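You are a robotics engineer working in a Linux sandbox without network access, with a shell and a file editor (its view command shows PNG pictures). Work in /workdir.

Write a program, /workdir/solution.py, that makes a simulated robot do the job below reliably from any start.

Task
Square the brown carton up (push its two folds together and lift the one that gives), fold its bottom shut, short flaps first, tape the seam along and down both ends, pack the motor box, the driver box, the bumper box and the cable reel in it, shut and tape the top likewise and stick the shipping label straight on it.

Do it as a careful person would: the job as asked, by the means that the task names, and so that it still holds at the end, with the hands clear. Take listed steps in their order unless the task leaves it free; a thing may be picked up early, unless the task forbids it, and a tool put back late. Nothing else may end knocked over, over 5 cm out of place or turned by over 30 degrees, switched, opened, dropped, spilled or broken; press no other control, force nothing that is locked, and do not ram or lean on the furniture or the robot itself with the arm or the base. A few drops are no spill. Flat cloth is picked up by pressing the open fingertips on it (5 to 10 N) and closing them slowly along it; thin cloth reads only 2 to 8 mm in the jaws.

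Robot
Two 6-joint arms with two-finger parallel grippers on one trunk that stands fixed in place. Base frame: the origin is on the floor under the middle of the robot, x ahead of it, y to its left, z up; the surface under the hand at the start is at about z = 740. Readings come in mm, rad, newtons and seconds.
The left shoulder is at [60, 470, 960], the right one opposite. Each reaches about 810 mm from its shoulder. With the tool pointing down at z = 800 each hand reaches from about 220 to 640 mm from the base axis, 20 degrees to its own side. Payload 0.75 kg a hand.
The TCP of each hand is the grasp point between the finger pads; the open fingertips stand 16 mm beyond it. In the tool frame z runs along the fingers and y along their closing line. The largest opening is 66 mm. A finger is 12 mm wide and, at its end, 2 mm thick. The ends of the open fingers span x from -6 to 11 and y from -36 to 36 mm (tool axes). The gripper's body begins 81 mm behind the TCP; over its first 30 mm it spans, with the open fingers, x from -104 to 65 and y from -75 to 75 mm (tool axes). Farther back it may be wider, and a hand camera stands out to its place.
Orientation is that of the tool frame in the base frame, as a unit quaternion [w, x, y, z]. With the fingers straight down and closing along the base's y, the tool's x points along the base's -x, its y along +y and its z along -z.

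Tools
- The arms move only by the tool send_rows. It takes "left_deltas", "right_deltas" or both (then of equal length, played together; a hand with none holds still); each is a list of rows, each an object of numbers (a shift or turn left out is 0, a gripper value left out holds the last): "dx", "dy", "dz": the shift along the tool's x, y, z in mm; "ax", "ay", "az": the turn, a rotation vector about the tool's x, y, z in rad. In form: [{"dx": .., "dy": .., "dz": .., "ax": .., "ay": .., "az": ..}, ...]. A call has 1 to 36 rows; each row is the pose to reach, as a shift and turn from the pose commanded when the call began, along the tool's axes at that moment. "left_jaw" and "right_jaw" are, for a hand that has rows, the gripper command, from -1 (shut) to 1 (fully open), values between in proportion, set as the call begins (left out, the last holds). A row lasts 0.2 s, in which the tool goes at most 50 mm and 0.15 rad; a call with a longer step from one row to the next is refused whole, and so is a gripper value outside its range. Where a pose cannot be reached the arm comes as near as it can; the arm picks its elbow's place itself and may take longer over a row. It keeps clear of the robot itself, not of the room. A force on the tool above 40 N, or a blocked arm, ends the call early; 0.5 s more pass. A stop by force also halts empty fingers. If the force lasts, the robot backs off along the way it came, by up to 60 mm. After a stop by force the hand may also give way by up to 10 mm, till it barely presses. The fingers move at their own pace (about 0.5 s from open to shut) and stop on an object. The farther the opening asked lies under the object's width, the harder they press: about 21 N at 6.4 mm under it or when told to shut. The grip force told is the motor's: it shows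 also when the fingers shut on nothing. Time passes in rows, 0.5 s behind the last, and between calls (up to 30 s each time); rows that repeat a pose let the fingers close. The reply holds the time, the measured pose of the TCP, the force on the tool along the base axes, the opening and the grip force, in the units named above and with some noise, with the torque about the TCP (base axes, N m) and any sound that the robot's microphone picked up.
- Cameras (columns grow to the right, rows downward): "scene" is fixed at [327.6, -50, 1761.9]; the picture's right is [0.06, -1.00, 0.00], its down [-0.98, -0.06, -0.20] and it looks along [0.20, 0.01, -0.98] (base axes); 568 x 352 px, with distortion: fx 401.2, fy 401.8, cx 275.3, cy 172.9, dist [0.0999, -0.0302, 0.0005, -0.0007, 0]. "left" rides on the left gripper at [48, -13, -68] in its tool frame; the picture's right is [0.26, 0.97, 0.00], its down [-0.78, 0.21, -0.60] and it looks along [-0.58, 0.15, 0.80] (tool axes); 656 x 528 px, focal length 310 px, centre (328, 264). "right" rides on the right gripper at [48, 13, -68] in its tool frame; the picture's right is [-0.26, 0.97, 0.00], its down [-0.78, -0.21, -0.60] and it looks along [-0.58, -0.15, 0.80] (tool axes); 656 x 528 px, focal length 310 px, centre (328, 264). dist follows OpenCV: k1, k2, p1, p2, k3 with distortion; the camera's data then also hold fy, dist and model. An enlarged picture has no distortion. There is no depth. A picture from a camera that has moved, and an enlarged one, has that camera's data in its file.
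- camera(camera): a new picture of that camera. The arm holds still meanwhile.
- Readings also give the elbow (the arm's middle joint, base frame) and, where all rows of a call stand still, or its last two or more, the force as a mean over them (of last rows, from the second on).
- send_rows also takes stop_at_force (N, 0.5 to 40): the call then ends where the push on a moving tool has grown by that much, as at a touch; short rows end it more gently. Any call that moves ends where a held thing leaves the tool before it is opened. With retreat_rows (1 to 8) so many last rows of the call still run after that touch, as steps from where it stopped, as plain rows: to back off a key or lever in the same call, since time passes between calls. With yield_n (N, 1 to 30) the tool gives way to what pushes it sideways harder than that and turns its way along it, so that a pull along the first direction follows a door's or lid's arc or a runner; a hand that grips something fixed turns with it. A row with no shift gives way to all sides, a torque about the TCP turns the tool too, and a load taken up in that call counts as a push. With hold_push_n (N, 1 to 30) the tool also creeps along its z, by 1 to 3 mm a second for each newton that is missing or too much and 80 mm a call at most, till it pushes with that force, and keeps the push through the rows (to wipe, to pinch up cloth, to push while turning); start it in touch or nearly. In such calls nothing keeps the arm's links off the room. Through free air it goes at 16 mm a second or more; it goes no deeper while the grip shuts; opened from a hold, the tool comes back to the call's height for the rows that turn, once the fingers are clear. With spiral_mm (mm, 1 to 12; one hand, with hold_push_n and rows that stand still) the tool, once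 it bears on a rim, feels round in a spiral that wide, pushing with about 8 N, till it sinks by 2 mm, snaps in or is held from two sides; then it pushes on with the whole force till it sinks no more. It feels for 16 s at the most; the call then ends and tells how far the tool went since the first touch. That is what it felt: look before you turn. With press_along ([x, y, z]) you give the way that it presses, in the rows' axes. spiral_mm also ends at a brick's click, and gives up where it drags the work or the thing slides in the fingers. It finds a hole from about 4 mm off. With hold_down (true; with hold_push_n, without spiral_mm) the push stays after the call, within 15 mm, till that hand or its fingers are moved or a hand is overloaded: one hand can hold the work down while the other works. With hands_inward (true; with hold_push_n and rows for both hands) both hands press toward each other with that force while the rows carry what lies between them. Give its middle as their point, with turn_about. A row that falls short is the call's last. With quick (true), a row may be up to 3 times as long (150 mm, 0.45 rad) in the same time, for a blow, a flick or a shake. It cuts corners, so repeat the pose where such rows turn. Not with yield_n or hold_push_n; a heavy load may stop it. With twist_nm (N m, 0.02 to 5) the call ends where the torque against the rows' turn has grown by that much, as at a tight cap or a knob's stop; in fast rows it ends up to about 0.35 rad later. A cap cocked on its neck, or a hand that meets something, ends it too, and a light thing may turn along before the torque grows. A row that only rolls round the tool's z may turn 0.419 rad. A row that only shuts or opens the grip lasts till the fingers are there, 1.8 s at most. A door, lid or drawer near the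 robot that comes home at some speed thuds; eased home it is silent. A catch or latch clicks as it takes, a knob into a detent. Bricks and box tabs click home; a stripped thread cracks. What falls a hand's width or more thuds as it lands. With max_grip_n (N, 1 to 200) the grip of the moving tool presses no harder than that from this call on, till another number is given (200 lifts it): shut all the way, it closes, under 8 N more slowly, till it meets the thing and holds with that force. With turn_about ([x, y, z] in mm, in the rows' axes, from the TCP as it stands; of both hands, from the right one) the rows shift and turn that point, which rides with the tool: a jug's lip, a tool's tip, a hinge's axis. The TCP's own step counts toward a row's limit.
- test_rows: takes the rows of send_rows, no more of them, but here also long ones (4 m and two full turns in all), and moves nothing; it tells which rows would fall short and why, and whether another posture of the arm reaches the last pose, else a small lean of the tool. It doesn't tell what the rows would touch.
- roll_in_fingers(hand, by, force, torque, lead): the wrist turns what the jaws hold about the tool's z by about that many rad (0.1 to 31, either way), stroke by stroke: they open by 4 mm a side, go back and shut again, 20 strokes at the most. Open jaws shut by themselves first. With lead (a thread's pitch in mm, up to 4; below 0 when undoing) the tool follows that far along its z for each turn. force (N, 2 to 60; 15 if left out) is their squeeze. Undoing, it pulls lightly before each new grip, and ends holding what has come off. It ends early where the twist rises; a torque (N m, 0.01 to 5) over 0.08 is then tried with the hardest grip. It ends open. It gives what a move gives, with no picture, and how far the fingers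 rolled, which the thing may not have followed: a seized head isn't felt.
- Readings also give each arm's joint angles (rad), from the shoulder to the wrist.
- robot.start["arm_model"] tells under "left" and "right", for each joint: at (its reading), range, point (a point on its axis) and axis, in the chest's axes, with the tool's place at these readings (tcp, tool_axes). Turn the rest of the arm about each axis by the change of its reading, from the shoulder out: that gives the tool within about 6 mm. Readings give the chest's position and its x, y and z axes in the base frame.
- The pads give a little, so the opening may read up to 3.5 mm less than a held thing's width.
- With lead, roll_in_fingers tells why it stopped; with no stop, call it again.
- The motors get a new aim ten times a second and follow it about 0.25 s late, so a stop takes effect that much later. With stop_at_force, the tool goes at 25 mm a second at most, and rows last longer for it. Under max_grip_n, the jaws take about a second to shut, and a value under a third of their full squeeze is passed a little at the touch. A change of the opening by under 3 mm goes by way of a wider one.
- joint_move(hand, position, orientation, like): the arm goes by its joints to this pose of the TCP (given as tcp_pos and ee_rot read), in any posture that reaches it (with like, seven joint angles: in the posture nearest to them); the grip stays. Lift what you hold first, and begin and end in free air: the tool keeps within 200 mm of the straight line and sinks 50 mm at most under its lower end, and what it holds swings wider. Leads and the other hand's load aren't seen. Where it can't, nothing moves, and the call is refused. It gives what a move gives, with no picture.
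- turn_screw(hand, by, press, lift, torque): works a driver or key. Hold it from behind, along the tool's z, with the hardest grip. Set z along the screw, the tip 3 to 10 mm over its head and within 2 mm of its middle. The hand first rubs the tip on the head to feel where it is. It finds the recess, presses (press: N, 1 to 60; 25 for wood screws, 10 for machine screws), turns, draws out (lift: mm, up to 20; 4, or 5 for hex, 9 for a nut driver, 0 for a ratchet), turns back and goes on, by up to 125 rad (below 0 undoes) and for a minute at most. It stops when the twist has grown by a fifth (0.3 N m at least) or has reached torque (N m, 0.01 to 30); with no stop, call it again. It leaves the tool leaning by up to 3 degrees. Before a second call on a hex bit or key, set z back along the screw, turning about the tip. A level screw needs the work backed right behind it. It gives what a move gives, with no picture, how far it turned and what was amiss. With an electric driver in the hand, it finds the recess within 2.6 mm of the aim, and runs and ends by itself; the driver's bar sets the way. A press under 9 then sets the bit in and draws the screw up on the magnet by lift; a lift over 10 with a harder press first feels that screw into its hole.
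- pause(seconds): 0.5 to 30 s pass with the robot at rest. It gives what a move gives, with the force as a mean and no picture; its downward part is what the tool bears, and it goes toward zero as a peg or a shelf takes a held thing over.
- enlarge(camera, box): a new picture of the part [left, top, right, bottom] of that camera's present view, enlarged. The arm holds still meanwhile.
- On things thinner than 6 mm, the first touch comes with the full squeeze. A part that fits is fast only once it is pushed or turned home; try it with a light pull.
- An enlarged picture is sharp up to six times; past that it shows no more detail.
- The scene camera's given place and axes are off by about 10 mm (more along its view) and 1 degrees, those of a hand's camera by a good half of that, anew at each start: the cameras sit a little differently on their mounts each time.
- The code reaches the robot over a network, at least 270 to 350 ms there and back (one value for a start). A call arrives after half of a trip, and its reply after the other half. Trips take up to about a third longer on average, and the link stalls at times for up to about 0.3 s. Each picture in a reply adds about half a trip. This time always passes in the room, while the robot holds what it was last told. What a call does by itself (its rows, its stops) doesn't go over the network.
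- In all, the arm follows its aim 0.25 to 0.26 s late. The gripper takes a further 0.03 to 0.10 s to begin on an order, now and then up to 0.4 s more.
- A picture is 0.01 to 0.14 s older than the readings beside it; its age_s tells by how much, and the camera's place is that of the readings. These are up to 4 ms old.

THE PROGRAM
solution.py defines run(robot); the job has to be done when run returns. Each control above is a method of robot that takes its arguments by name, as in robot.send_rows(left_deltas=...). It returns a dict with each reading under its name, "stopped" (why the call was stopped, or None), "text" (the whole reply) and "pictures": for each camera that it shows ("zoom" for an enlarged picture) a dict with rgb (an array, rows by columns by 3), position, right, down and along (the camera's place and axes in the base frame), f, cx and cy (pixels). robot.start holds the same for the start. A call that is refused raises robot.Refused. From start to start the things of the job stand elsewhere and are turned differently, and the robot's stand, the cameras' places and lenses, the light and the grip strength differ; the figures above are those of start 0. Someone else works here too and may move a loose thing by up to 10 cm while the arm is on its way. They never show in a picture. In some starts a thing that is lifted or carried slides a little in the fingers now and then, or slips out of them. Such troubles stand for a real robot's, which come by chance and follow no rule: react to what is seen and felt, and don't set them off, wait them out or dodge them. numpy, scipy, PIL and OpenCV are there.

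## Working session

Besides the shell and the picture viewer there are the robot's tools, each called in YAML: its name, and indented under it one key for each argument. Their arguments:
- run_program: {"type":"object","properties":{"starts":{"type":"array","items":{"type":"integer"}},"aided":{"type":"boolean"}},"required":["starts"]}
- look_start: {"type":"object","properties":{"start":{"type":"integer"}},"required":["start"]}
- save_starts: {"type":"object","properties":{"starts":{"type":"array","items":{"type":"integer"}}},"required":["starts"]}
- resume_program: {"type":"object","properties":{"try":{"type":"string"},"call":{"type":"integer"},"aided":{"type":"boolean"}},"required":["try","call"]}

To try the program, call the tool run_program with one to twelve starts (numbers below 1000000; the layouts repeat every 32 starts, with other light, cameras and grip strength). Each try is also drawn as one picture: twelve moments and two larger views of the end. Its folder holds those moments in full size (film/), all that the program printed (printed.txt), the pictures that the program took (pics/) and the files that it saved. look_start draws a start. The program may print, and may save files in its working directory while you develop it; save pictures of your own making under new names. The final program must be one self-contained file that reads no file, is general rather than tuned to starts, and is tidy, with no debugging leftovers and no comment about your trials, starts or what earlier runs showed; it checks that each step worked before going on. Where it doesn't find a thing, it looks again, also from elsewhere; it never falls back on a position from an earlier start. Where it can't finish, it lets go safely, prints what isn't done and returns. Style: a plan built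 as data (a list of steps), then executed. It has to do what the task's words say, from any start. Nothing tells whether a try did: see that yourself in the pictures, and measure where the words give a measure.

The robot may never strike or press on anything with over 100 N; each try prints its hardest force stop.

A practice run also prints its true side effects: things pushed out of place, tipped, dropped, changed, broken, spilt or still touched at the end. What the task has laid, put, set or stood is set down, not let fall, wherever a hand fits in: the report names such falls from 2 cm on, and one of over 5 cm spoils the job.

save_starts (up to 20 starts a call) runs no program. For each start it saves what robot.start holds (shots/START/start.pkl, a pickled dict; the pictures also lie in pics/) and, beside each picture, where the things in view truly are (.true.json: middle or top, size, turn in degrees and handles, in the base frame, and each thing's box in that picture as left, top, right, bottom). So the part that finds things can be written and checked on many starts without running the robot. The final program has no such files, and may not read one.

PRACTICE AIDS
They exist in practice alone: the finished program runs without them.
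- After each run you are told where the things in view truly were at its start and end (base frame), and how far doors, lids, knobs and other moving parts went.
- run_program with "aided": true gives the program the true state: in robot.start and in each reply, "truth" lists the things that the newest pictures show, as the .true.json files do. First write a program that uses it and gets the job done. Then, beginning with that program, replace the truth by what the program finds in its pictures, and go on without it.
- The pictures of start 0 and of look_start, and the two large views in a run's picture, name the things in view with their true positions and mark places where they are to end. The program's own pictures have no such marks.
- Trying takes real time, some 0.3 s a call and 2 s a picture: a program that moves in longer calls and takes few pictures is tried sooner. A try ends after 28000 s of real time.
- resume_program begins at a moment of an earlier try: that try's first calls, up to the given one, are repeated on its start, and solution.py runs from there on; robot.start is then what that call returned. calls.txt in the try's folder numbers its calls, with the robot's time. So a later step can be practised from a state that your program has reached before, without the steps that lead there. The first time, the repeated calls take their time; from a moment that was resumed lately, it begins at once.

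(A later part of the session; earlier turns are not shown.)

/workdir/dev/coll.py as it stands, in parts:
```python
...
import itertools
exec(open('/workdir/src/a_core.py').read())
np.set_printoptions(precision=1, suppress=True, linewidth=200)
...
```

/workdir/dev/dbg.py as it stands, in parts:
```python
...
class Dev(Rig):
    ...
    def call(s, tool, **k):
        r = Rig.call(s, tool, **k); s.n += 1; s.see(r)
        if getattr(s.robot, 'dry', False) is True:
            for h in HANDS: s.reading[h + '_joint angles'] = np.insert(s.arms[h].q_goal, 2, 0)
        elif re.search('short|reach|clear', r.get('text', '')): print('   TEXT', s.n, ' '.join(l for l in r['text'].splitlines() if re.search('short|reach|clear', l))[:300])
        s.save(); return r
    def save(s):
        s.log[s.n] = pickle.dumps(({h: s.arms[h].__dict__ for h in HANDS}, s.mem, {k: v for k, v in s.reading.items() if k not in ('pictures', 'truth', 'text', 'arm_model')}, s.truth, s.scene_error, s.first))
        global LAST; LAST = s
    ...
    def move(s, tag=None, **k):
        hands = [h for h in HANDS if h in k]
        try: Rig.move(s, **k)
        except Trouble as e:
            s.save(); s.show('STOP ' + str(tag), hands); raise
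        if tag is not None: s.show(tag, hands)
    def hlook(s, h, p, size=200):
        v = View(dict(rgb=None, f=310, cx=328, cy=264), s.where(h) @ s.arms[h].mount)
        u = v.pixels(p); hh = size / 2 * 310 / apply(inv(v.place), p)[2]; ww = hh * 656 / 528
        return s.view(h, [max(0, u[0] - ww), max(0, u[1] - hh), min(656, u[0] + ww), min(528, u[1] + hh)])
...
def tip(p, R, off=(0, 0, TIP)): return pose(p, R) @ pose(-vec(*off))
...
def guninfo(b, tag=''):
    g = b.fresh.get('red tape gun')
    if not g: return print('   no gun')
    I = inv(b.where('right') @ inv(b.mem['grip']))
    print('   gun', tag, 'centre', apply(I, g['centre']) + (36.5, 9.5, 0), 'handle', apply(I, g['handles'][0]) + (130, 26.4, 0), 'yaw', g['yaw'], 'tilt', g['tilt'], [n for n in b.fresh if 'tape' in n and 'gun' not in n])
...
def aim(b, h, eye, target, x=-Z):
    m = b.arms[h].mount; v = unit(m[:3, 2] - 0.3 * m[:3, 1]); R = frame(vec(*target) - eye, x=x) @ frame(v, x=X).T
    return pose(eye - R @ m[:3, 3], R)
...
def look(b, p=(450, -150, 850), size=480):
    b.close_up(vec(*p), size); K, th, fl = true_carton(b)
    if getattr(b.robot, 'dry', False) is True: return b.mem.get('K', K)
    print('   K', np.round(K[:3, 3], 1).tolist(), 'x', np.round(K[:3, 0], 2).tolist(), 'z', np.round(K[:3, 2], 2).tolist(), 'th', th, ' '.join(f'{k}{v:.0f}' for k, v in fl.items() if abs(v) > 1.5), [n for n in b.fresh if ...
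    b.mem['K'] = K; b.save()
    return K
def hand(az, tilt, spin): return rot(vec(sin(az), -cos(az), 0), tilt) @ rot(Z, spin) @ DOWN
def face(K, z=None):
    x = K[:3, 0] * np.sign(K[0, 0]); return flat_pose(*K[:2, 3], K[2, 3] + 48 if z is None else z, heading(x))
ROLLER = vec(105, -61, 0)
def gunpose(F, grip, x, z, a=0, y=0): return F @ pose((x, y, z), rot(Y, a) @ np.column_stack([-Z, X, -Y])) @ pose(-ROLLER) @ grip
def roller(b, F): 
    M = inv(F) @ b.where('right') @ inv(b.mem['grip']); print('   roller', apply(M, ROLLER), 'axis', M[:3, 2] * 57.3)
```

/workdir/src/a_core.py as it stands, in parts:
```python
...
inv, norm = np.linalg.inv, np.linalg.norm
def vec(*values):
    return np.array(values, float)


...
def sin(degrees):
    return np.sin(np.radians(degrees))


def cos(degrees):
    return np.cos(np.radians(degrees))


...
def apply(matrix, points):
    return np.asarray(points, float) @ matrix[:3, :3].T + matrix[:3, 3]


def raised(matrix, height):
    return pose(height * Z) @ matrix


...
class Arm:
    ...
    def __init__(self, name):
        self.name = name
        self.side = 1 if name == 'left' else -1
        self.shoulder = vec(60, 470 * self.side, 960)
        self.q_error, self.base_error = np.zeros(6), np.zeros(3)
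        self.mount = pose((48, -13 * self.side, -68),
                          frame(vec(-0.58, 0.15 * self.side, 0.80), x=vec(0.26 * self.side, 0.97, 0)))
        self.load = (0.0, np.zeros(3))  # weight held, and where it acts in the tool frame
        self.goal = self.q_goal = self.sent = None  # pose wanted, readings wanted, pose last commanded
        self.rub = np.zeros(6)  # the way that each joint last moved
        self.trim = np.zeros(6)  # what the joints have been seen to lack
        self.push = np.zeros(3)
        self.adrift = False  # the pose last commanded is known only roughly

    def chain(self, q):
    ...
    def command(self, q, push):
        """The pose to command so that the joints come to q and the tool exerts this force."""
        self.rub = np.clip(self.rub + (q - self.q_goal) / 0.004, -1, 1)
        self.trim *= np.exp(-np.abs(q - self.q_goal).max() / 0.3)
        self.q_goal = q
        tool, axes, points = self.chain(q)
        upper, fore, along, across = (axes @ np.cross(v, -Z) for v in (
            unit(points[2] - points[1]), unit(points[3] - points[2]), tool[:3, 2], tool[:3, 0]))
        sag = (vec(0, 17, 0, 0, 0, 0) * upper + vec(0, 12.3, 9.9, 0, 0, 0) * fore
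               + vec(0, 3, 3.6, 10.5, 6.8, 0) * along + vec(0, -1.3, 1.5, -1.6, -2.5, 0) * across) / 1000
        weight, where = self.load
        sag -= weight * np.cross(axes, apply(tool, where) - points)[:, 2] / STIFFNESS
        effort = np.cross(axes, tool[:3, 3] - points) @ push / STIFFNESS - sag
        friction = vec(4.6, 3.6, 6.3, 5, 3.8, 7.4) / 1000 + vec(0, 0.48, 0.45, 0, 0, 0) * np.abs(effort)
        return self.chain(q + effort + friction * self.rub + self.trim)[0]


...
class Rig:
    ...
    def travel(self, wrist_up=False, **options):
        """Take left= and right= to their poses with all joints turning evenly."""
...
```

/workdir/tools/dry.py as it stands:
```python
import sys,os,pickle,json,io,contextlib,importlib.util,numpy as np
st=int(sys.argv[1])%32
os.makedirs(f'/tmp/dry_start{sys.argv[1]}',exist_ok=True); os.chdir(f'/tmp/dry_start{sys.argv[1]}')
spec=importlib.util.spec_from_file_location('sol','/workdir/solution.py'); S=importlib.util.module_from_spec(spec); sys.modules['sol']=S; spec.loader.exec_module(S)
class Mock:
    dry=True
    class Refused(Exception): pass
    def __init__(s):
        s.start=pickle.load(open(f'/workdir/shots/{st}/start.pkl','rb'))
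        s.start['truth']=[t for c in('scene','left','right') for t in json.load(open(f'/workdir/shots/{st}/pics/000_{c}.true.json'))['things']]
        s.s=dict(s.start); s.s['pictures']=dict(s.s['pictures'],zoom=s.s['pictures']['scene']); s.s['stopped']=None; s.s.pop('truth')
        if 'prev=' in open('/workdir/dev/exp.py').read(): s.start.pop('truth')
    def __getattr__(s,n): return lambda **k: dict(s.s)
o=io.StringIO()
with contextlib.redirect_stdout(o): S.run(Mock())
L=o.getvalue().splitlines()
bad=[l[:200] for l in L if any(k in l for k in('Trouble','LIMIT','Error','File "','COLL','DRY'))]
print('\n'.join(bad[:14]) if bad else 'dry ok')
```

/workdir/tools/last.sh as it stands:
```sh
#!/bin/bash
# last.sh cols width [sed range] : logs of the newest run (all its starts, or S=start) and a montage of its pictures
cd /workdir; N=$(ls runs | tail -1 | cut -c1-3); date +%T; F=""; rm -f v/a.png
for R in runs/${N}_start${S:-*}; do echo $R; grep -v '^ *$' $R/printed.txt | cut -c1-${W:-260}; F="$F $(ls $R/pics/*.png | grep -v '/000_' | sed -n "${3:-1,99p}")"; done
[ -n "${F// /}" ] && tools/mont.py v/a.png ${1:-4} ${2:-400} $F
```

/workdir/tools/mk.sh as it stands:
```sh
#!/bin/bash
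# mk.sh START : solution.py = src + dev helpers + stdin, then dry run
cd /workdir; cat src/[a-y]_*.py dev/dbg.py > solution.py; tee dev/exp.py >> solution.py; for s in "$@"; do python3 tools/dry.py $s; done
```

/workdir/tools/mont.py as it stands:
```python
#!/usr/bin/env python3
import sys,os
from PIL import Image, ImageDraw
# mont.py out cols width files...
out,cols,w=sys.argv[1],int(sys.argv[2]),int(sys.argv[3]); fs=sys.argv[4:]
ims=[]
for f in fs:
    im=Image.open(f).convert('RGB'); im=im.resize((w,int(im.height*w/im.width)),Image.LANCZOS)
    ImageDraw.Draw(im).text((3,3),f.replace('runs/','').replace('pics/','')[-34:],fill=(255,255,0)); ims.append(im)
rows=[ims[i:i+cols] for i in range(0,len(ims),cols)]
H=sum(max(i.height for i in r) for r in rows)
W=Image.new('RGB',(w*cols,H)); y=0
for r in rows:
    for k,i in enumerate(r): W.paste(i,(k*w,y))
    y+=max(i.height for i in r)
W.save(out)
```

View /workdir/runs/041_start10/pics/176_zoom.png

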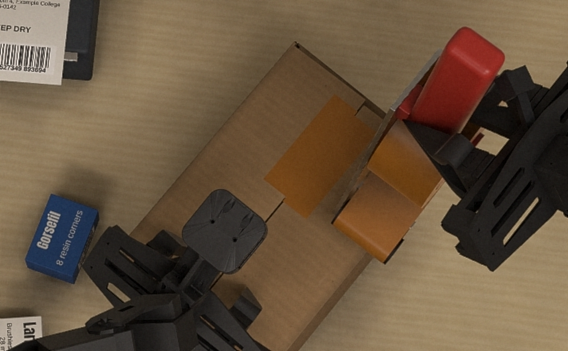

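```bash
cd /workdir
python3 - <<'E'
s=open('dev/dbg.py').read()
s=s.replace("        s.save(); return r\n","        if r.get('heard'): print('   HEARD', s.n, r['heard'], ' '.join(l for l in r['text'].splitlines() if 'heard' in l.lower())[:160])\n        s.save(); return r\n")
open('dev/dbg.py','w').write(s)
E
tools/mk.sh 10 <<'E'
def main(robot):
    b=Dev(robot,prev=('039_start10',116)); F=face(b.mem['K']); grip=b.mem['grip']
    gun=lambda *a: gunpose(F,grip,*a); V=lambda x,z: F[:3,:3]@vec(x,0,z); L=b.arms['left'].goal
    def see(): b.hlook('left',apply(F,(100,0,20)),130); guninfo(b)
    b.move(right=[gun(150,0,35),gun(145,-30,50),gun(135,-45,56)],speed=40)
    for f in (4,6,8,10,12):
        P=dict(right=V(-f,0),left=V(f*.7,-15))
        b.move(right=gun(126,-45,56),left=L,speed=15,push=P,rest=4,tag=f'wall{f}'); roller(b,F)
        b.move(right=gun(126,-25,56),left=L,speed=20,push=P); roller(b,F)
        if b.reading.get('heard'): break
    P=dict(right=V(-5,0),left=V(3,-15))
    b.move(right=gun(126,0,40),left=L,speed=20,push=P,tag='up'); roller(b,F); see()
    b.move(right=gun(122,25,35),left=L,speed=20,push=dict(left=V(0,-15)),tag='above'); roller(b,F); see()
    b.move(right=gun(105,22,30),speed=20); b.move(right=gun(102,14,28),speed=20,push=dict(right=V(-2,-8)),tag='land'); roller(b,F); see()
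    b.move(right=gun(20,14,20),speed=30,push=dict(right=V(-2,-8)),tag='roll'); roller(b,F); see(); look(b,size=300)
E
```

```text
 File "/workdir/solution.py", line 489, in main
  File "/workdir/solution.py", line 406, in move
  File "/workdir/solution.py", line 287, in move
  File "/workdir/solution.py", line 426, in solve
  File "/workdir/solution.py", line 169, in solve
    raise Trouble(f'the {self.name} arm cannot reach {np.round(target[:3, 3])}')
sol.Trouble: the right arm cannot reach [ 662. -299. 1002.]
```

```bash
cd /workdir && python3 - <<'E'
s=open('src/a_core.py').read()
s=s.replace("""        self.push = np.zeros(3)
        self.adrift""","""        self.push = np.zeros(3)
        self.contact = np.zeros(3)  # where in the tool frame a push acts
        self.adrift""")
s=s.replace("effort = np.cross(axes, tool[:3, 3] - points) @ push","effort = np.cross(axes, apply(tool, self.contact) - points) @ push")
open('src/a_core.py','w').write(s)
E
tools/mk.sh 10 <<'E'
def main(robot):
    b=Dev(robot,prev=('039_start10',116)); F=face(b.mem['K']); grip=b.mem['grip']; b.arms['right'].contact=apply(inv(grip),ROLLER)
    gun=lambda *a: gunpose(F,grip,*a); V=lambda x,z: F[:3,:3]@vec(x,0,z); L=b.arms['left'].goal
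    def see(): b.hlook('left',apply(F,(100,0,20)),130); guninfo(b)
    b.move(right=[gun(150,0,30),gun(145,-30,33),gun(135,-45,37)],speed=40)
    for f in (4,6,8,10):
        P=dict(right=V(-f,0),left=V(f*.7,-15))
        b.move(right=gun(126,-45,38),left=L,speed=15,push=P,rest=4,tag=f'wall{f}'); roller(b,F)
        b.move(right=gun(126,-25,38),left=L,speed=20,push=P); roller(b,F); h=b.reading.get('heard'); see()
        if h: break
    P=dict(right=V(-4,0),left=V(3,-15))
    b.move(right=gun(126,0,38),left=L,speed=20,push=P,tag='up'); roller(b,F)
    b.move(right=gun(122,25,35),left=L,speed=20,push=dict(left=V(0,-15)),tag='above'); roller(b,F); see()
    b.move(right=gun(105,22,30),speed=20); b.move(right=gun(102,14,28),speed=20,push=dict(right=V(-2,-8)),tag='land'); roller(b,F); see()
    b.move(right=gun(20,14,20),speed=30,push=dict(right=V(-2,-8)),tag='roll'); roller(b,F); see(); look(b,size=300)
E
```

```text
dry ok
```

resume_program:
  try: "039_start10"
  call: 116
  aided: true

```text
start 10: the program ran to its end; ended at 286 s after 16 calls; force stops 0; side effects: spares carton back bottom is still touched; spares carton front bottom is still touched; spares gun is still touched; picture: runs/042_start10/film.png
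truly, at the start (base frame, mm): brown carton middle [470.0, -125.0, 742.0], turned -90.0 degrees; motor box middle [311.0, 81.0, 759.0], turned -171.0 degrees; brown carton inside top [428.0, -125.0, 818.0], turned -90.0 degrees; driver box middle [320.0, 238.0, 751.0], turned 98.0 degrees; bumper box middle [414.0, 36.0, 756.0], turned -30.0 degrees; cable reel middle [467.0, 207.0, 757.0], turned -19.0 degrees; shipping label middle [600.0, 100.0, 815.0], turned -90.0 degrees; brown carton left bottom flap middle [388.0, -90.0, 748.0], turned to 0.0 degrees (shut 90.0, open 0.0); brown carton front bottom flap middle [384.0, -125.0, 742.0], turned to 0.0 degrees (shut 90.0, open 0.0); brown carton back bottom flap middle [384.0, -275.0, 751.0], turned to 0.0 degrees (shut 90.0, open 0.0); brown carton left wall middle [470.0, -90.0, 748.0], turned to 2.0 degrees (shut 90.0, open 0.0); brown carton back wall middle [470.0, -275.0, 751.0], turned to 178.0 degrees (shut 90.0, open 0.0); label feeder middle [626.0, 100.0, 777.0], turned -90.0 degrees; brown carton left top flap middle [552.0, -90.0, 748.0], turned to 0.0 degrees (shut 90.0, open 0.0); brown carton front top flap middle [556.0, -125.0, 742.0], turned to 0.0 degrees (shut 90.0, open 0.0); brown carton back top flap middle [556.0, -275.0, 751.0], turned to 0.0 degrees (shut 90.0, open 0.0)
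truly, at the end (base frame, mm): brown carton middle [471.0, -75.0, 864.0], turned 145.0 degrees; motor box middle [311.0, 81.0, 759.0], turned -171.0 degrees; brown carton inside top [427.0, -138.0, 906.0], turned 145.0 degrees; driver box middle [320.0, 238.0, 751.0], turned 98.0 degrees; bumper box middle [417.0, 51.0, 756.0], turned -15.0 degrees; cable reel middle [467.0, 207.0, 757.0], turned -19.0 degrees; shipping label middle [600.0, 100.0, 815.0], turned -90.0 degrees; brown carton right bottom flap middle [364.0, -96.0, 908.0], turned to 90.2 degrees (shut 90.0, open 0.0); red tape gun middle [521.0, -201.0, 1042.0], turned 143.0 degrees; brown carton right wall middle [333.0, -73.0, 864.0], turned to 88.2 degrees (shut 90.0, open 0.0); brown carton back bottom flap middle [402.0, -167.0, 912.0], turned to 90.4 degrees (shut 90.0, open 0.0); brown carton front bottom flap middle [449.0, -106.0, 912.0], turned to 90.3 degrees (shut 90.0, open 0.0); brown carton back wall middle [380.0, -199.0, 864.0], turned to 91.8 degrees (shut 90.0, open 0.0); brown carton left bottom flap middle [487.0, -178.0, 908.0], turned to 90.4 degrees (shut 90.0, open 0.0); brown carton back top flap middle [380.0, -198.0, 778.0], turned to 0.6 degrees (shut 90.0, open 0.0); brown carton left wall middle [517.0, -201.0, 864.0], turned to 88.2 degrees (shut 90.0, open 0.0)
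truly, parts that move: brown carton left bottom flap turns from 90 (shut) to 0 (open) degrees: 0 at the start, 0 to 90.4 on the way, 90.4 at the end; brown carton front bottom flap turns from 90 (shut) to 0 (open) degrees: 0 at the start, 0 to 90.3 on the way, 90.3 at the end; brown carton back bottom flap turns from 90 (shut) to 0 (open) degrees: 0 at the start, 0 to 90.4 on the way, 90.4 at the end; brown carton left wall turns from 90 (shut) to 0 (open) degrees: 2 at the start, 2 to 88.2 on the way, 88.2 at the end; brown carton back wall turns from 90 (shut) to 0 (open) degrees: 178 at the start, 91.8 to 178 on the way, 91.8 at the end; brown carton left top flap turns from 90 (shut) to 0 (open) degrees: 0 at the start, 0 to 0 on the way, 0 at the end; brown carton front top flap turns from 90 (shut) to 0 (open) degrees: 0 at the start, 0 to 0 on the way, 0 at the end; brown carton back top flap turns from 90 (shut) to 0 (open) degrees: 0 at the start, 0 to 0.9 on the way, 0.6 at the end
```

```bash
cd /workdir && tools/last.sh 4 400 2,99p
```

```text
16:59:07
runs/042_start10
   HEARD 117 rip, snap heard: rip, snap
[118 t=263] wall4 |l p[355 -88 929] e[-0.1 2.9 0.7] F[-2 4 17] w43.7 |r p[637 -280 977] e[-2.2 3.3 -3.2] F[16 -1 -5] w22.1
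   roller [120.4  -0.4 -46. ] axis [  0.3 -57.3   0.6]
   roller [119.5  -3.  -23.2] axis [  0.1 -57.3   1.3]
   gun  centre [-1.   1.5 -1. ] handle [-0.5 -4.  -0.1] yaw 147.0 tilt 89 []
   HEARD 121 rip heard: rip
[121 t=269] wall6 |l p[354 -88 929] e[-0.5 2.5 0.4] F[-3 2 18] w44.0 |r p[635 -280 975] e[-5. 3.6 -5.2] F[1 -4 -2] w22.4
   roller [114.9  -3.2 -44. ] axis [  0.2 -57.3   1.5]
   HEARD 122 rip heard: rip
   roller [115.5  -5.1 -22.3] axis [  0.4 -57.3   1.8]
   gun  centre [-1.8  2.6 -0.7] handle [ 0.6 -6.1 -0.6] yaw 148.0 tilt 89 []
[124 t=273] up |l p[355 -88 929] e[-0.2 2.6 -0.1] F[-2 0 18] w44.0 |r p[634 -278 1030] e[-5.2 5.9 4.7] F[-4 -1 -8] w22.4
   roller [115.7  -1.7   8.1] axis [  0.7 -57.3   1.1]
[125 t=276] above |l p[355 -88 930] e[-0.3 2.6 1.1] F[1 -2 18] w44.0 |r p[631 -279 1052] e[-0.3 -0.7 -4.9] F[6 0 -6] w22.1
   roller [120.7  -1.8  21.7] axis [ -0.2 -57.3   0.8]
   gun  centre [ 1.2  1.1 -0.8] handle [ 1.6 -3.2  1.3] yaw 145.0 tilt 90 []
   HEARD 128 rip heard: rip
[128 t=280] land |r p[603 -259 1065] e[0.6 -1.1 3.8] F[10 -1 8] w21.8
   roller [105.2  -0.   16. ] axis [  0.5 -57.3  -0.7]
   gun  centre [ 0.4  0.6 -0. ] handle [ 0.9 -0.8  1.7] yaw 142.0 tilt 92 []
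   HEARD 130 rip, rip heard: rip, rip
[130 t=285] roll |r p[516 -198 1076] e[-1.9 2. 1.3] F[7 0 7] w21.8
   roller [17.5 -0.4 15.2] axis [  1.3 -57.3  -0.4]
   gun  centre [ 0.4  1.  -0.8] handle [0.2 0.4 0.3] yaw 143.0 tilt 91 []
   K [425.4, -137.0, 864.0] x [0.82, -0.57, 0.0] z [0.0, -0.0, -1.0] th 88.2 lB90 bB90 rB90 fB90 
```

View /workdir/v/a.png

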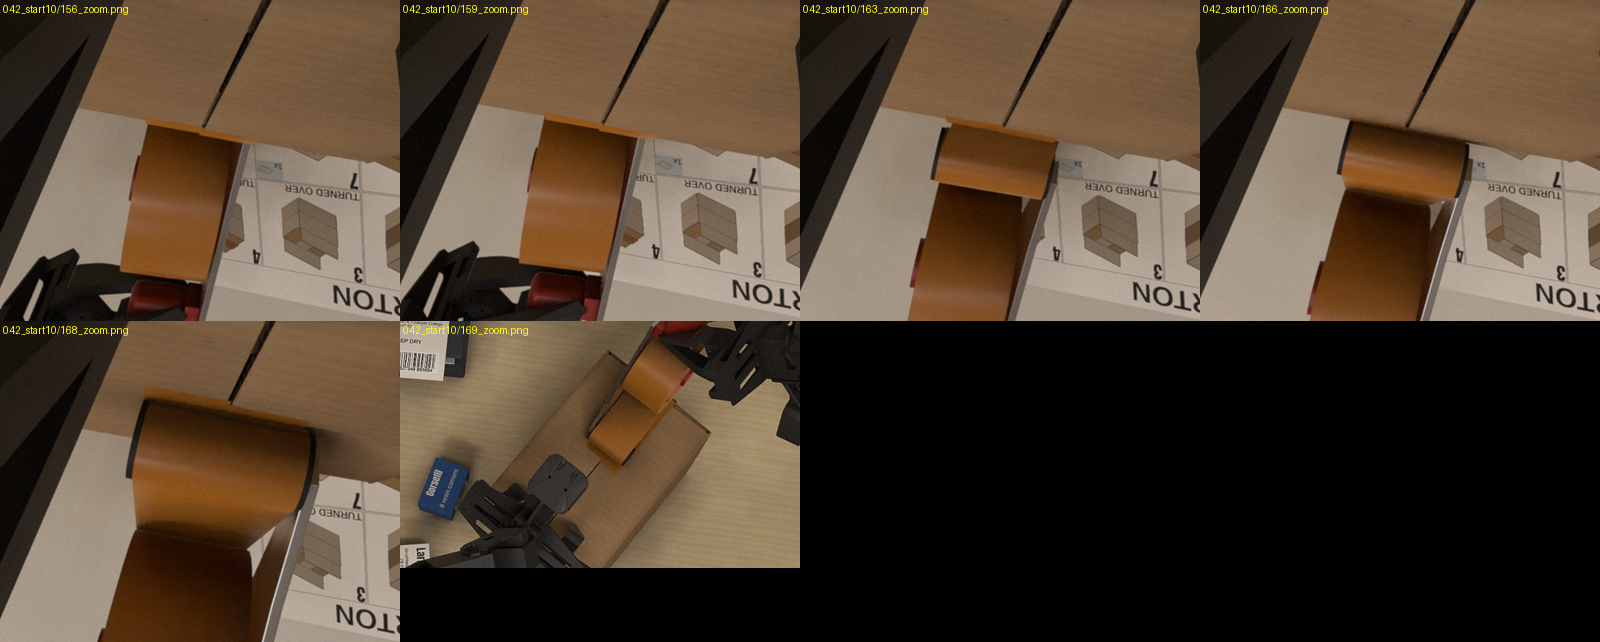

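```bash
cd /workdir && tail -2 runs/042_start10/calls.txt && tools/mk.sh 10 <<'E'
def main(robot):
    b=Dev(robot,prev=('042_start10',132)); F=face(b.mem['K']); grip=b.mem['grip']
    gun=lambda *a: gunpose(F,grip,*a); V=lambda x,z: F[:3,:3]@vec(x,0,z); L=b.arms['left'].goal
    H=F@tip((-30,56,2),hand(-60,47,-60))
    b.move(left=[raised(L,25),raised(H,25)],left_jaw=-.4,speed=80); look(b,size=300)
    b.move(left=H,speed=30,push=dict(left=V(0,-10)),tag='hop')
    b.move(right=[gun(-60,14,10),gun(-100,14,0)],speed=40,push=dict(right=V(-2,-7)),tag='roll'); roller(b,F)
    b.move(right=gun(-112,14,-3),speed=20,push=dict(right=V(-2,0)));roller(b,F)
    def arc(e,L=68): return gun(-114-L*cos(e)-12*sin(e),2-L*sin(e)+12*cos(e),-10)
    b.move(right=arc(0),speed=40,push=dict(right=V(-2,0)),tag='out'); roller(b,F); look(b,size=400); guninfo(b)
    for e in (20,35,42,48,54,60,65,70,75):
        b.move(right=arc(e),speed=30,push=dict(right=V(-2*cos(e),-2*sin(e))),tag=f'e{e}'); roller(b,F)
        if 'snap' in (b.reading.get('heard') or ''): break
    look(b,size=400); guninfo(b)
    b.move(right=[gun(-190,-20,-10),gun(-190,40,-10),gun(-100,60,0,-120)],speed=60)
    b.move(left=raised(H,60),speed=60)
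    b.travel(left=aim(b,'left',apply(F,(-230,70,110)),apply(F,(-114,0,-20)))); b.hlook('left',apply(F,(-114,0,-20)),160); look(b,size=300)
    b.call('pause',seconds=10); b.hlook('left',apply(F,(-114,0,-20)),160); look(b,size=300)
E
```

```text
131 285.3 s enlarge
132 285.8 s enlarge
LIMIT/JUMP right [ 355.8  -87.1 1099.1] [0.9, -0.09, 1.78, 0.04, 0.58, 3.05] [0.89, -0.09, 1.78, 0.07, 0.58, 3.03]
LIMIT/JUMP right [ 349.5  -82.8 1099.3] [0.93, -0.09, 1.78, -0.01, 0.58, 3.1] [0.9, -0.09, 1.78, 0.04, 0.58, 3.05]
LIMIT/JUMP right [ 343.3  -78.4 1099.4] [0.95, -0.09, 1.78, -0.05, 0.58, -3.13] [0.93, -0.09, 1.78, -0.01, 0.58, 3.1]
LIMIT/JUMP right [ 337.   -74.1 1099.6] [0.98, -0.09, 1.78, -0.1, 0.59, -3.08] [0.95, -0.09, 1.78, -0.05, 0.58, -3.13]
LIMIT/JUMP right [ 292.5 -130.8 1136.9] [1.0, -0.34, 1.9, -0.09, 0.71, -3.08] [1.03, -0.31, 1.88, -0.14, 0.71, -3.03]
LIMIT/JUMP right [ 294.5 -142.  1138. ] [0.96, -0.36, 1.92, -0.03, 0.72, -3.14] [1.0, -0.34, 1.9, -0.09, 0.71, -3.08]
LIMIT/JUMP right [ 296.6 -153.1 1139.1] [0.92, -0.39, 1.94, 0.02, 0.73, 3.09] [0.96, -0.36, 1.92, -0.03, 0.72, -3.14]
```

```bash
cd /workdir && sed -e 's/gun(-60,14,10),gun(-100,14,0)/gun(-60,14,16),gun(-100,14,12)/; s/gun(-112,14,-3)/gun(-112,14,11)/; s/12\*cos(e),-10)/12*cos(e),10)/; s/(20,35,42,48,54,60,65,70,75)/(12,22,28,34,39,44,49,54,59)/; s/\[gun(-190,-20,-10),gun(-190,40,-10),gun(-100,60,0,-120)\]/[gun(-195,-10,10),gun(-190,40,10),gun(-100,60,10,-120)]/' dev/exp.py > /tmp/e.py; tools/mk.sh 10 < /tmp/e.py
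```

```text
LIMIT/JUMP right [ 319.8  -62.2 1074.7] [0.94, -0.08, 1.86, 0.29, 0.5, 3.04] [0.95, -0.07, 1.88, 0.3, 0.47, 3.02]
LIMIT/JUMP right [ 320.7  -62.8 1084.7] [0.94, -0.09, 1.83, 0.28, 0.54, 3.05] [0.94, -0.08, 1.86, 0.29, 0.5, 3.04]
LIMIT/JUMP right [ 321.5  -63.3 1094.7] [0.94, -0.09, 1.8, 0.27, 0.57, 3.06] [0.94, -0.09, 1.83, 0.28, 0.54, 3.05]
LIMIT/JUMP right [ 322.3  -63.9 1104.7] [0.93, -0.1, 1.77, 0.26, 0.6, 3.07] [0.94, -0.09, 1.8, 0.27, 0.57, 3.06]
LIMIT/JUMP right [ 323.1  -64.5 1114.7] [0.93, -0.1, 1.74, 0.26, 0.63, 3.07] [0.93, -0.1, 1.77, 0.26, 0.6, 3.07]
LIMIT/JUMP right [ 323.6  -76.  1116.3] [0.91, -0.13, 1.77, 0.28, 0.64, 3.04] [0.93, -0.1, 1.74, 0.26, 0.63, 3.07]
```

```bash
cd /workdir && sed -e 's/\[gun(-195,-10,10),gun(-190,40,10),gun(-100,60,10,-120)\]/[gun(-190,0,12),gun(-185,40,15),gun(-100,60,15,-120)]/' dev/exp.py > /tmp/e.py; tools/mk.sh 10 < /tmp/e.py
```

```text
dry ok
```

resume_program:
  try: "042_start10"
  call: 132
  aided: true

```text
start 10: the program ran to its end; ended at 336 s after 26 calls; force stops 0; side effects: spares gun is still touched; picture: runs/043_start10/film.png
truly, at the start (base frame, mm): brown carton middle [470.0, -125.0, 742.0], turned -90.0 degrees; motor box middle [311.0, 81.0, 759.0], turned -171.0 degrees; brown carton inside top [428.0, -125.0, 818.0], turned -90.0 degrees; driver box middle [320.0, 238.0, 751.0], turned 98.0 degrees; bumper box middle [414.0, 36.0, 756.0], turned -30.0 degrees; cable reel middle [467.0, 207.0, 757.0], turned -19.0 degrees; shipping label middle [600.0, 100.0, 815.0], turned -90.0 degrees; brown carton left bottom flap middle [388.0, -90.0, 748.0], turned to 0.0 degrees (shut 90.0, open 0.0); brown carton front bottom flap middle [384.0,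 -125.0, 742.0], turned to 0.0 degrees (shut 90.0, open 0.0); brown carton back bottom flap middle [384.0, -275.0, 751.0], turned to 0.0 degrees (shut 90.0, open 0.0); brown carton left wall middle [470.0, -90.0, 748.0], turned to 2.0 degrees (shut 90.0, open 0.0); brown carton back wall middle [470.0, -275.0, 751.0], turned to 178.0 degrees (shut 90.0, open 0.0); label feeder middle [626.0, 100.0, 777.0], turned -90.0 degrees; brown carton left top flap middle [552.0, -90.0, 748.0], turned to 0.0 degrees (shut 90.0, open 0.0); brown carton front top flap middle [556.0, -125.0, 742.0], turned to 0.0 degrees (shut 90.0, open 0.0); brown carton back top flap middle [556.0, -275.0, 751.0], turned to 0.0 degrees (shut 90.0, open 0.0)
truly, at the end (base frame, mm): brown carton middle [471.0, -74.0, 864.0], turned 145.0 degrees; motor box middle [311.0, 81.0, 759.0], turned -171.0 degrees; brown carton inside top [428.0, -137.0, 906.0], turned 145.0 degrees; bumper box middle [417.0, 51.0, 756.0], turned -15.0 degrees; cable reel middle [467.0, 207.0, 757.0], turned -19.0 degrees; shipping label middle [600.0, 100.0, 815.0], turned -90.0 degrees; red tape gun middle [344.0, -229.0, 1091.0], turned 150.0 degrees; brown carton right bottom flap middle [365.0, -95.0, 908.0], turned to 90.0 degrees (shut 90.0, open 0.0); brown carton right wall middle [334.0, -73.0, 864.0], turned to 88.2 degrees (shut 90.0, open 0.0); brown carton front bottom flap middle [450.0, -106.0, 912.0], turned to 90.3 degrees (shut 90.0, open 0.0); brown carton back bottom flap middle [402.0, -167.0, 912.0], turned to 90.3 degrees (shut 90.0, open 0.0); brown carton right top flap middle [334.0, -72.0, 782.0], turned to -0.0 degrees (shut 90.0, open 0.0); brown carton back wall middle [380.0, -198.0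, 864.0], turned to 91.8 degrees (shut 90.0, open 0.0); brown carton left bottom flap middle [487.0, -177.0, 908.0], turned to 90.0 degrees (shut 90.0, open 0.0); brown carton back top flap middle [380.0, -198.0, 778.0], turned to 0.1 degrees (shut 90.0, open 0.0); brown carton left wall middle [518.0, -200.0, 864.0], turned to 88.2 degrees (shut 90.0, open 0.0)
truly, parts that move: brown carton left bottom flap turns from 90 (shut) to 0 (open) degrees: 0 at the start, 0 to 90.4 on the way, 90 at the end; brown carton front bottom flap turns from 90 (shut) to 0 (open) degrees: 0 at the start, 0 to 90.3 on the way, 90.3 at the end; brown carton back bottom flap turns from 90 (shut) to 0 (open) degrees: 0 at the start, 0 to 90.4 on the way, 90.3 at the end; brown carton left wall turns from 90 (shut) to 0 (open) degrees: 2 at the start, 2 to 88.2 on the way, 88.2 at the end; brown carton back wall turns from 90 (shut) to 0 (open) degrees: 178 at the start, 91.8 to 178 on the way, 91.8 at the end; brown carton left top flap turns from 90 (shut) to 0 (open) degrees: 0 at the start, 0 to 0 on the way, 0 at the end; brown carton front top flap turns from 90 (shut) to 0 (open) degrees: 0 at the start, 0 to 1.6 on the way, 1.6 at the end; brown carton back top flap turns from 90 (shut) to 0 (open) degrees: 0 at the start, -0.4 to 0.9 on the way, 0.1 at the end
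```

```bash
cd /workdir && tools/last.sh 4 400 2,99p
```

```text
17:04:29
runs/043_start10
   K [426.2, -135.7, 864.0] x [0.82, -0.57, -0.0] z [-0.0, 0.0, -1.0] th 88.2 lB90 bB90 rB90 fB90 
[135 t=292] hop |l p[434 -61 927] e[0.6 0.8 2.5] F[3 -4 11] w19.9
   HEARD 136 rip, rip, rip heard: rip, rip, rip
[136 t=296] roll |r p[392 -114 1079] e[-9.9 5.4 -7.1] F[3 4 -1] w22.1
   roller [-112.9   -7.5    7.8] axis [  1.9 -57.3   1.4]
   roller [-121.1   -2.    12. ] axis [ -0.2 -57.3   1. ]
[138 t=301] out |r p[324 -65 1088] e[-5.6 3.5 -1.1] F[5 5 -2] w22.1
   roller [-192.3   -1.7   14.4] axis [ -0.2 -57.3   0.6]
   K [426.0, -136.0, 864.0] x [0.82, -0.57, -0.0] z [-0.0, 0.0, -1.0] th 88.2 lB90 bB90 rB90 fB90 
   gun  centre [1.8 1.8 0.7] handle [1.1 5.3 0.5] yaw 149.0 tilt 89 []
[140 t=302] e12 |r p[323 -65 1070] e[-5.7 3.2 -4. ] F[0 0 -1] w22.1
   roller [-193.4   -2.5   -2.8] axis [ -0.  -57.3   0.7]
[141 t=304] e22 |r p[324 -65 1058] e[-6.4 4. -4.9] F[1 2 -1] w22.1
   roller [-192.2   -3.   -15.9] axis [  0.3 -57.3   0.8]
[142 t=305] e28 |r p[326 -68 1051] e[-5.1 2.2 -4.8] F[1 0 -2] w21.8
   roller [-187.3   -4.1  -23.2] axis [  0.2 -57.3   1. ]
[143 t=307] e34 |r p[327 -69 1044] e[-6.3 2.7 -5.1] F[0 1 0] w22.1
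   roller [-186.8   -4.4  -29.9] axis [  0.1 -57.3   1.1]
[144 t=308] e39 |r p[329 -68 1042] e[-7.3 5.1 -1.5] F[-1 2 2] w21.8
   roller [-186.2   -1.6  -31.7] axis [  0.3 -57.3   0.5]
[145 t=309] e44 |r p[330 -68 1042] e[-8.3 6.9 4. ] F[-2 2 5] w21.8
   roller [-185.9    1.   -31. ] axis [  0.3 -57.3  -0.2]
[146 t=310] e49 |r p[330 -68 1041] e[-11. 9. 8.1] F[-2 3 8] w21.8
   roller [-186.5    2.6  -31.5] axis [  0.6 -57.3  -0.8]
[147 t=311] e54 |r p[332 -68 1041] e[-13.2 11.9 12.6] F[-4 4 11] w22.1
   roller [-185.9    6.1  -31.4] axis [  0.7 -57.3  -1.7]
[148 t=313] e59 |r p[335 -68 1042] e[-13.5 13.7 17.1] F[-4 3 13] w22.1
   roller [-182.6    8.7  -31.1] axis [  0.8 -57.3  -2.2]
   K [426.0, -136.0, 864.0] x [0.82, -0.57, -0.0] z [-0.0, 0.0, -1.0] th 88.2 lB90 bB90 rB90 fB90 
   gun  centre [1.  0.1 1.6] handle [ 0.2  4.8 -4.3] yaw 153.0 tilt 88 []
   HEARD 150 snap heard: snap
   K [425.8, -136.1, 864.0] x [0.82, -0.57, 0.0] z [0.0, 0.0, -1.0] th 88.2 lB90 bB90 rB90 fB90 
   K [425.8, -136.1, 864.0] x [0.82, -0.57, 0.0] z [0.0, 0.0, -1.0] th 88.2 lB90 bB90 rB90 fB90 
```

View /workdir/v/a.png

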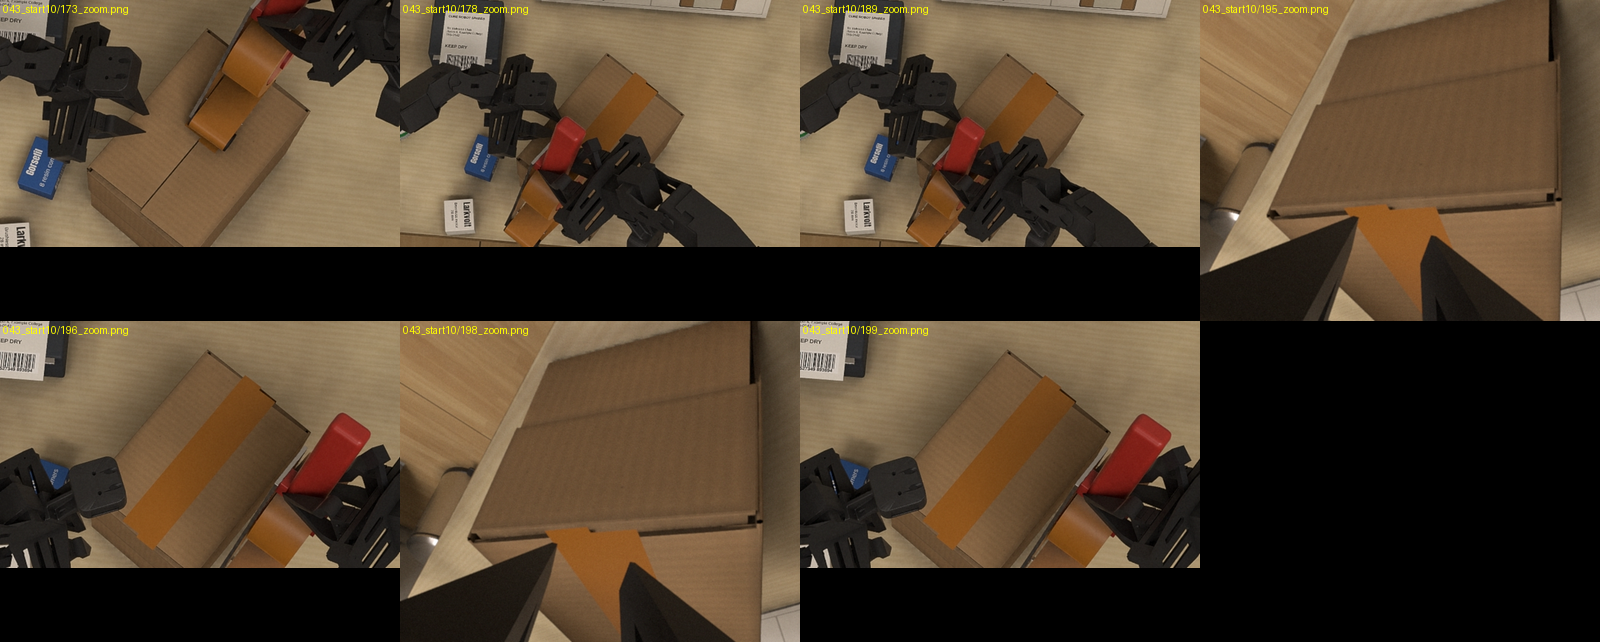

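```bash
cd /workdir
grep -v '^ *$' runs/039_start10/printed.txt | cut -c1-200; sed -n '/^def main/,$p' runs/039_start10/solution.py; python3 - <<'E'
import cv2
a=cv2.imread('/workdir/runs/043_start10/pics/196_zoom.png')[30:170,270:450]; a=cv2.resize(a,None,fx=4,fy=4,interpolation=cv2.INTER_CUBIC)
b=cv2.imread('/workdir/runs/043_start10/pics/195_zoom.png')[280:420,220:420]; b=cv2.resize(b,None,fx=4,fy=4,interpolation=cv2.INTER_CUBIC)
import numpy as np
cv2.imwrite('/workdir/v/a.png',np.hstack([a,b]))
E
```

```text
[109 t=248] up |r p[666 -302 1024] e[2.3 0.3 9.1] F[-11 0 -5] w21.8
   grip [-66.5 -25.6  -1.3] [ 66.1   0.  -75. ]
   roller [133.6   0.3 -51.9] axis [ -0.  -57.3   0.2]
[113 t=254] wall |r p[631 -276 983] e[-4.1 3.9 0.8] F[14 -2 -4] w21.8
   roller [120.9  -1.5 -49.7] axis [  1.  -57.3   0. ]
   K [425.4, -137.1, 864.0] x [0.82, -0.57, 0.0] z [0.0, -0.0, -1.0] th 88.2 lB90 bB90 rB90 fB90 
   gun  centre [-1.2  1.9 -0.5] handle [-1.   0.6 -0.7] yaw 147.0 tilt 90 []
[115 t=258] rise |r p[621 -267 1048] e[-4.5 6.5 4.7] F[2 -2 -7] w22.1
   roller [119.4   0.5   4.1] axis [  1.2 -57.3  -0. ]
   K [425.5, -137.1, 864.0] x [0.82, -0.57, 0.0] z [0.0, 0.0, -1.0] th 88.2 lB90 bB90 rB90 fB90 
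   gun  centre [-2.2  0.7 -1.1] handle [-0.7 -2.6 -0.5] yaw 146.0 tilt 90 []
[117 t=261] edge |r p[607 -267 1051] e[4.1 -9.1 -15.1] F[15 -1 -2] w22.1
   roller [119.   -8.8  -1.3] axis [ -0.4 -57.3   1.8]
[118 t=266] top |r p[533 -220 1076] e[11.8 -19. -12.4] F[15 -3 -3] w26.6
   roller [ 75.6 -12.6  -0.3] axis [ -0.7 -57.3   1.5]
   K [422.3, -138.3, 865.4] x [0.82, -0.57, 0.01] z [0.01, -0.01, -1.0] th 88.2 lB90 bB90 bT3 rB90 fB90 
   gun  centre [-4.1 10.  -0.9] handle [  4.2 -13.5  -3.2] yaw -70.0 tilt 84 []
[121 t=270] top |r p[488 -194 1082] e[25.1 -32.9 -6.5] F[19 -5 -1] w34.7
   roller [ 32.4 -13.3   2.8] axis [ -2.1 -57.3   0.8]
   K [415.8, -141.8, 868.0] x [0.82, -0.57, 0.05] z [0.04, -0.03, -1.0] th 88.4 lB90 bB90 bT7 rB90 fB90 
   gun  centre [-5.9 18.3  1.5] handle [ 11.6 -22.2  -7.4] yaw -60.0 tilt 76 []
bow: [134.0, -439.1, 1254.8]
right joints allow a turn about the tool's z of: [0.524, -5.411]
chest position: [-0.1, -0.0, 960.0]
chest axes: [[1.0, 0.0, 0.0001], [0.0, 1.0, 0.0], [-0.0001, 0.0, 1.0]]
def main(robot):
    b=Dev(robot,prev=('038_start10',108)); F=face(b.mem['K']); grip=b.mem['grip']
    gun=lambda *a: gunpose(F,grip,*a); P=lambda x,z: dict(right=F[:3,:3]@vec(x,0,z))
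    b.arms['right'].adrift=True
    b.travel(right=gun(160,-20,35),tag='up'); b.view('right')
    if not dry(b): grip=regrip(b)
    b.move(right=gun(135,-50,35),speed=40); roller(b,F)
    b.move(right=gun(126,-50,35),speed=15,push=P(-5,0),rest=5,tag='wall'); roller(b,F); look(b); guninfo(b)
    b.move(right=gun(126,0,30),speed=25,push=P(-5,1),tag='rise'); roller(b,F); look(b); guninfo(b)
    b.move(right=[gun(122,10,28),gun(110,14,25)],speed=20,push=P(-1,-5),tag='edge'); roller(b,F)
    b.move(right=gun(50,14,10),speed=30,push=P(-2,-5),tag='top'); roller(b,F); look(b); guninfo(b); b.hlook('left',apply(F,(80,0,10)),150)
    b.move(right=gun(-20,14,10),speed=30,push=P(-2,-5),tag='top'); roller(b,F); look(b,size=300); guninfo(b); b.view('right'); print(b.reading['text'][-200:])
```

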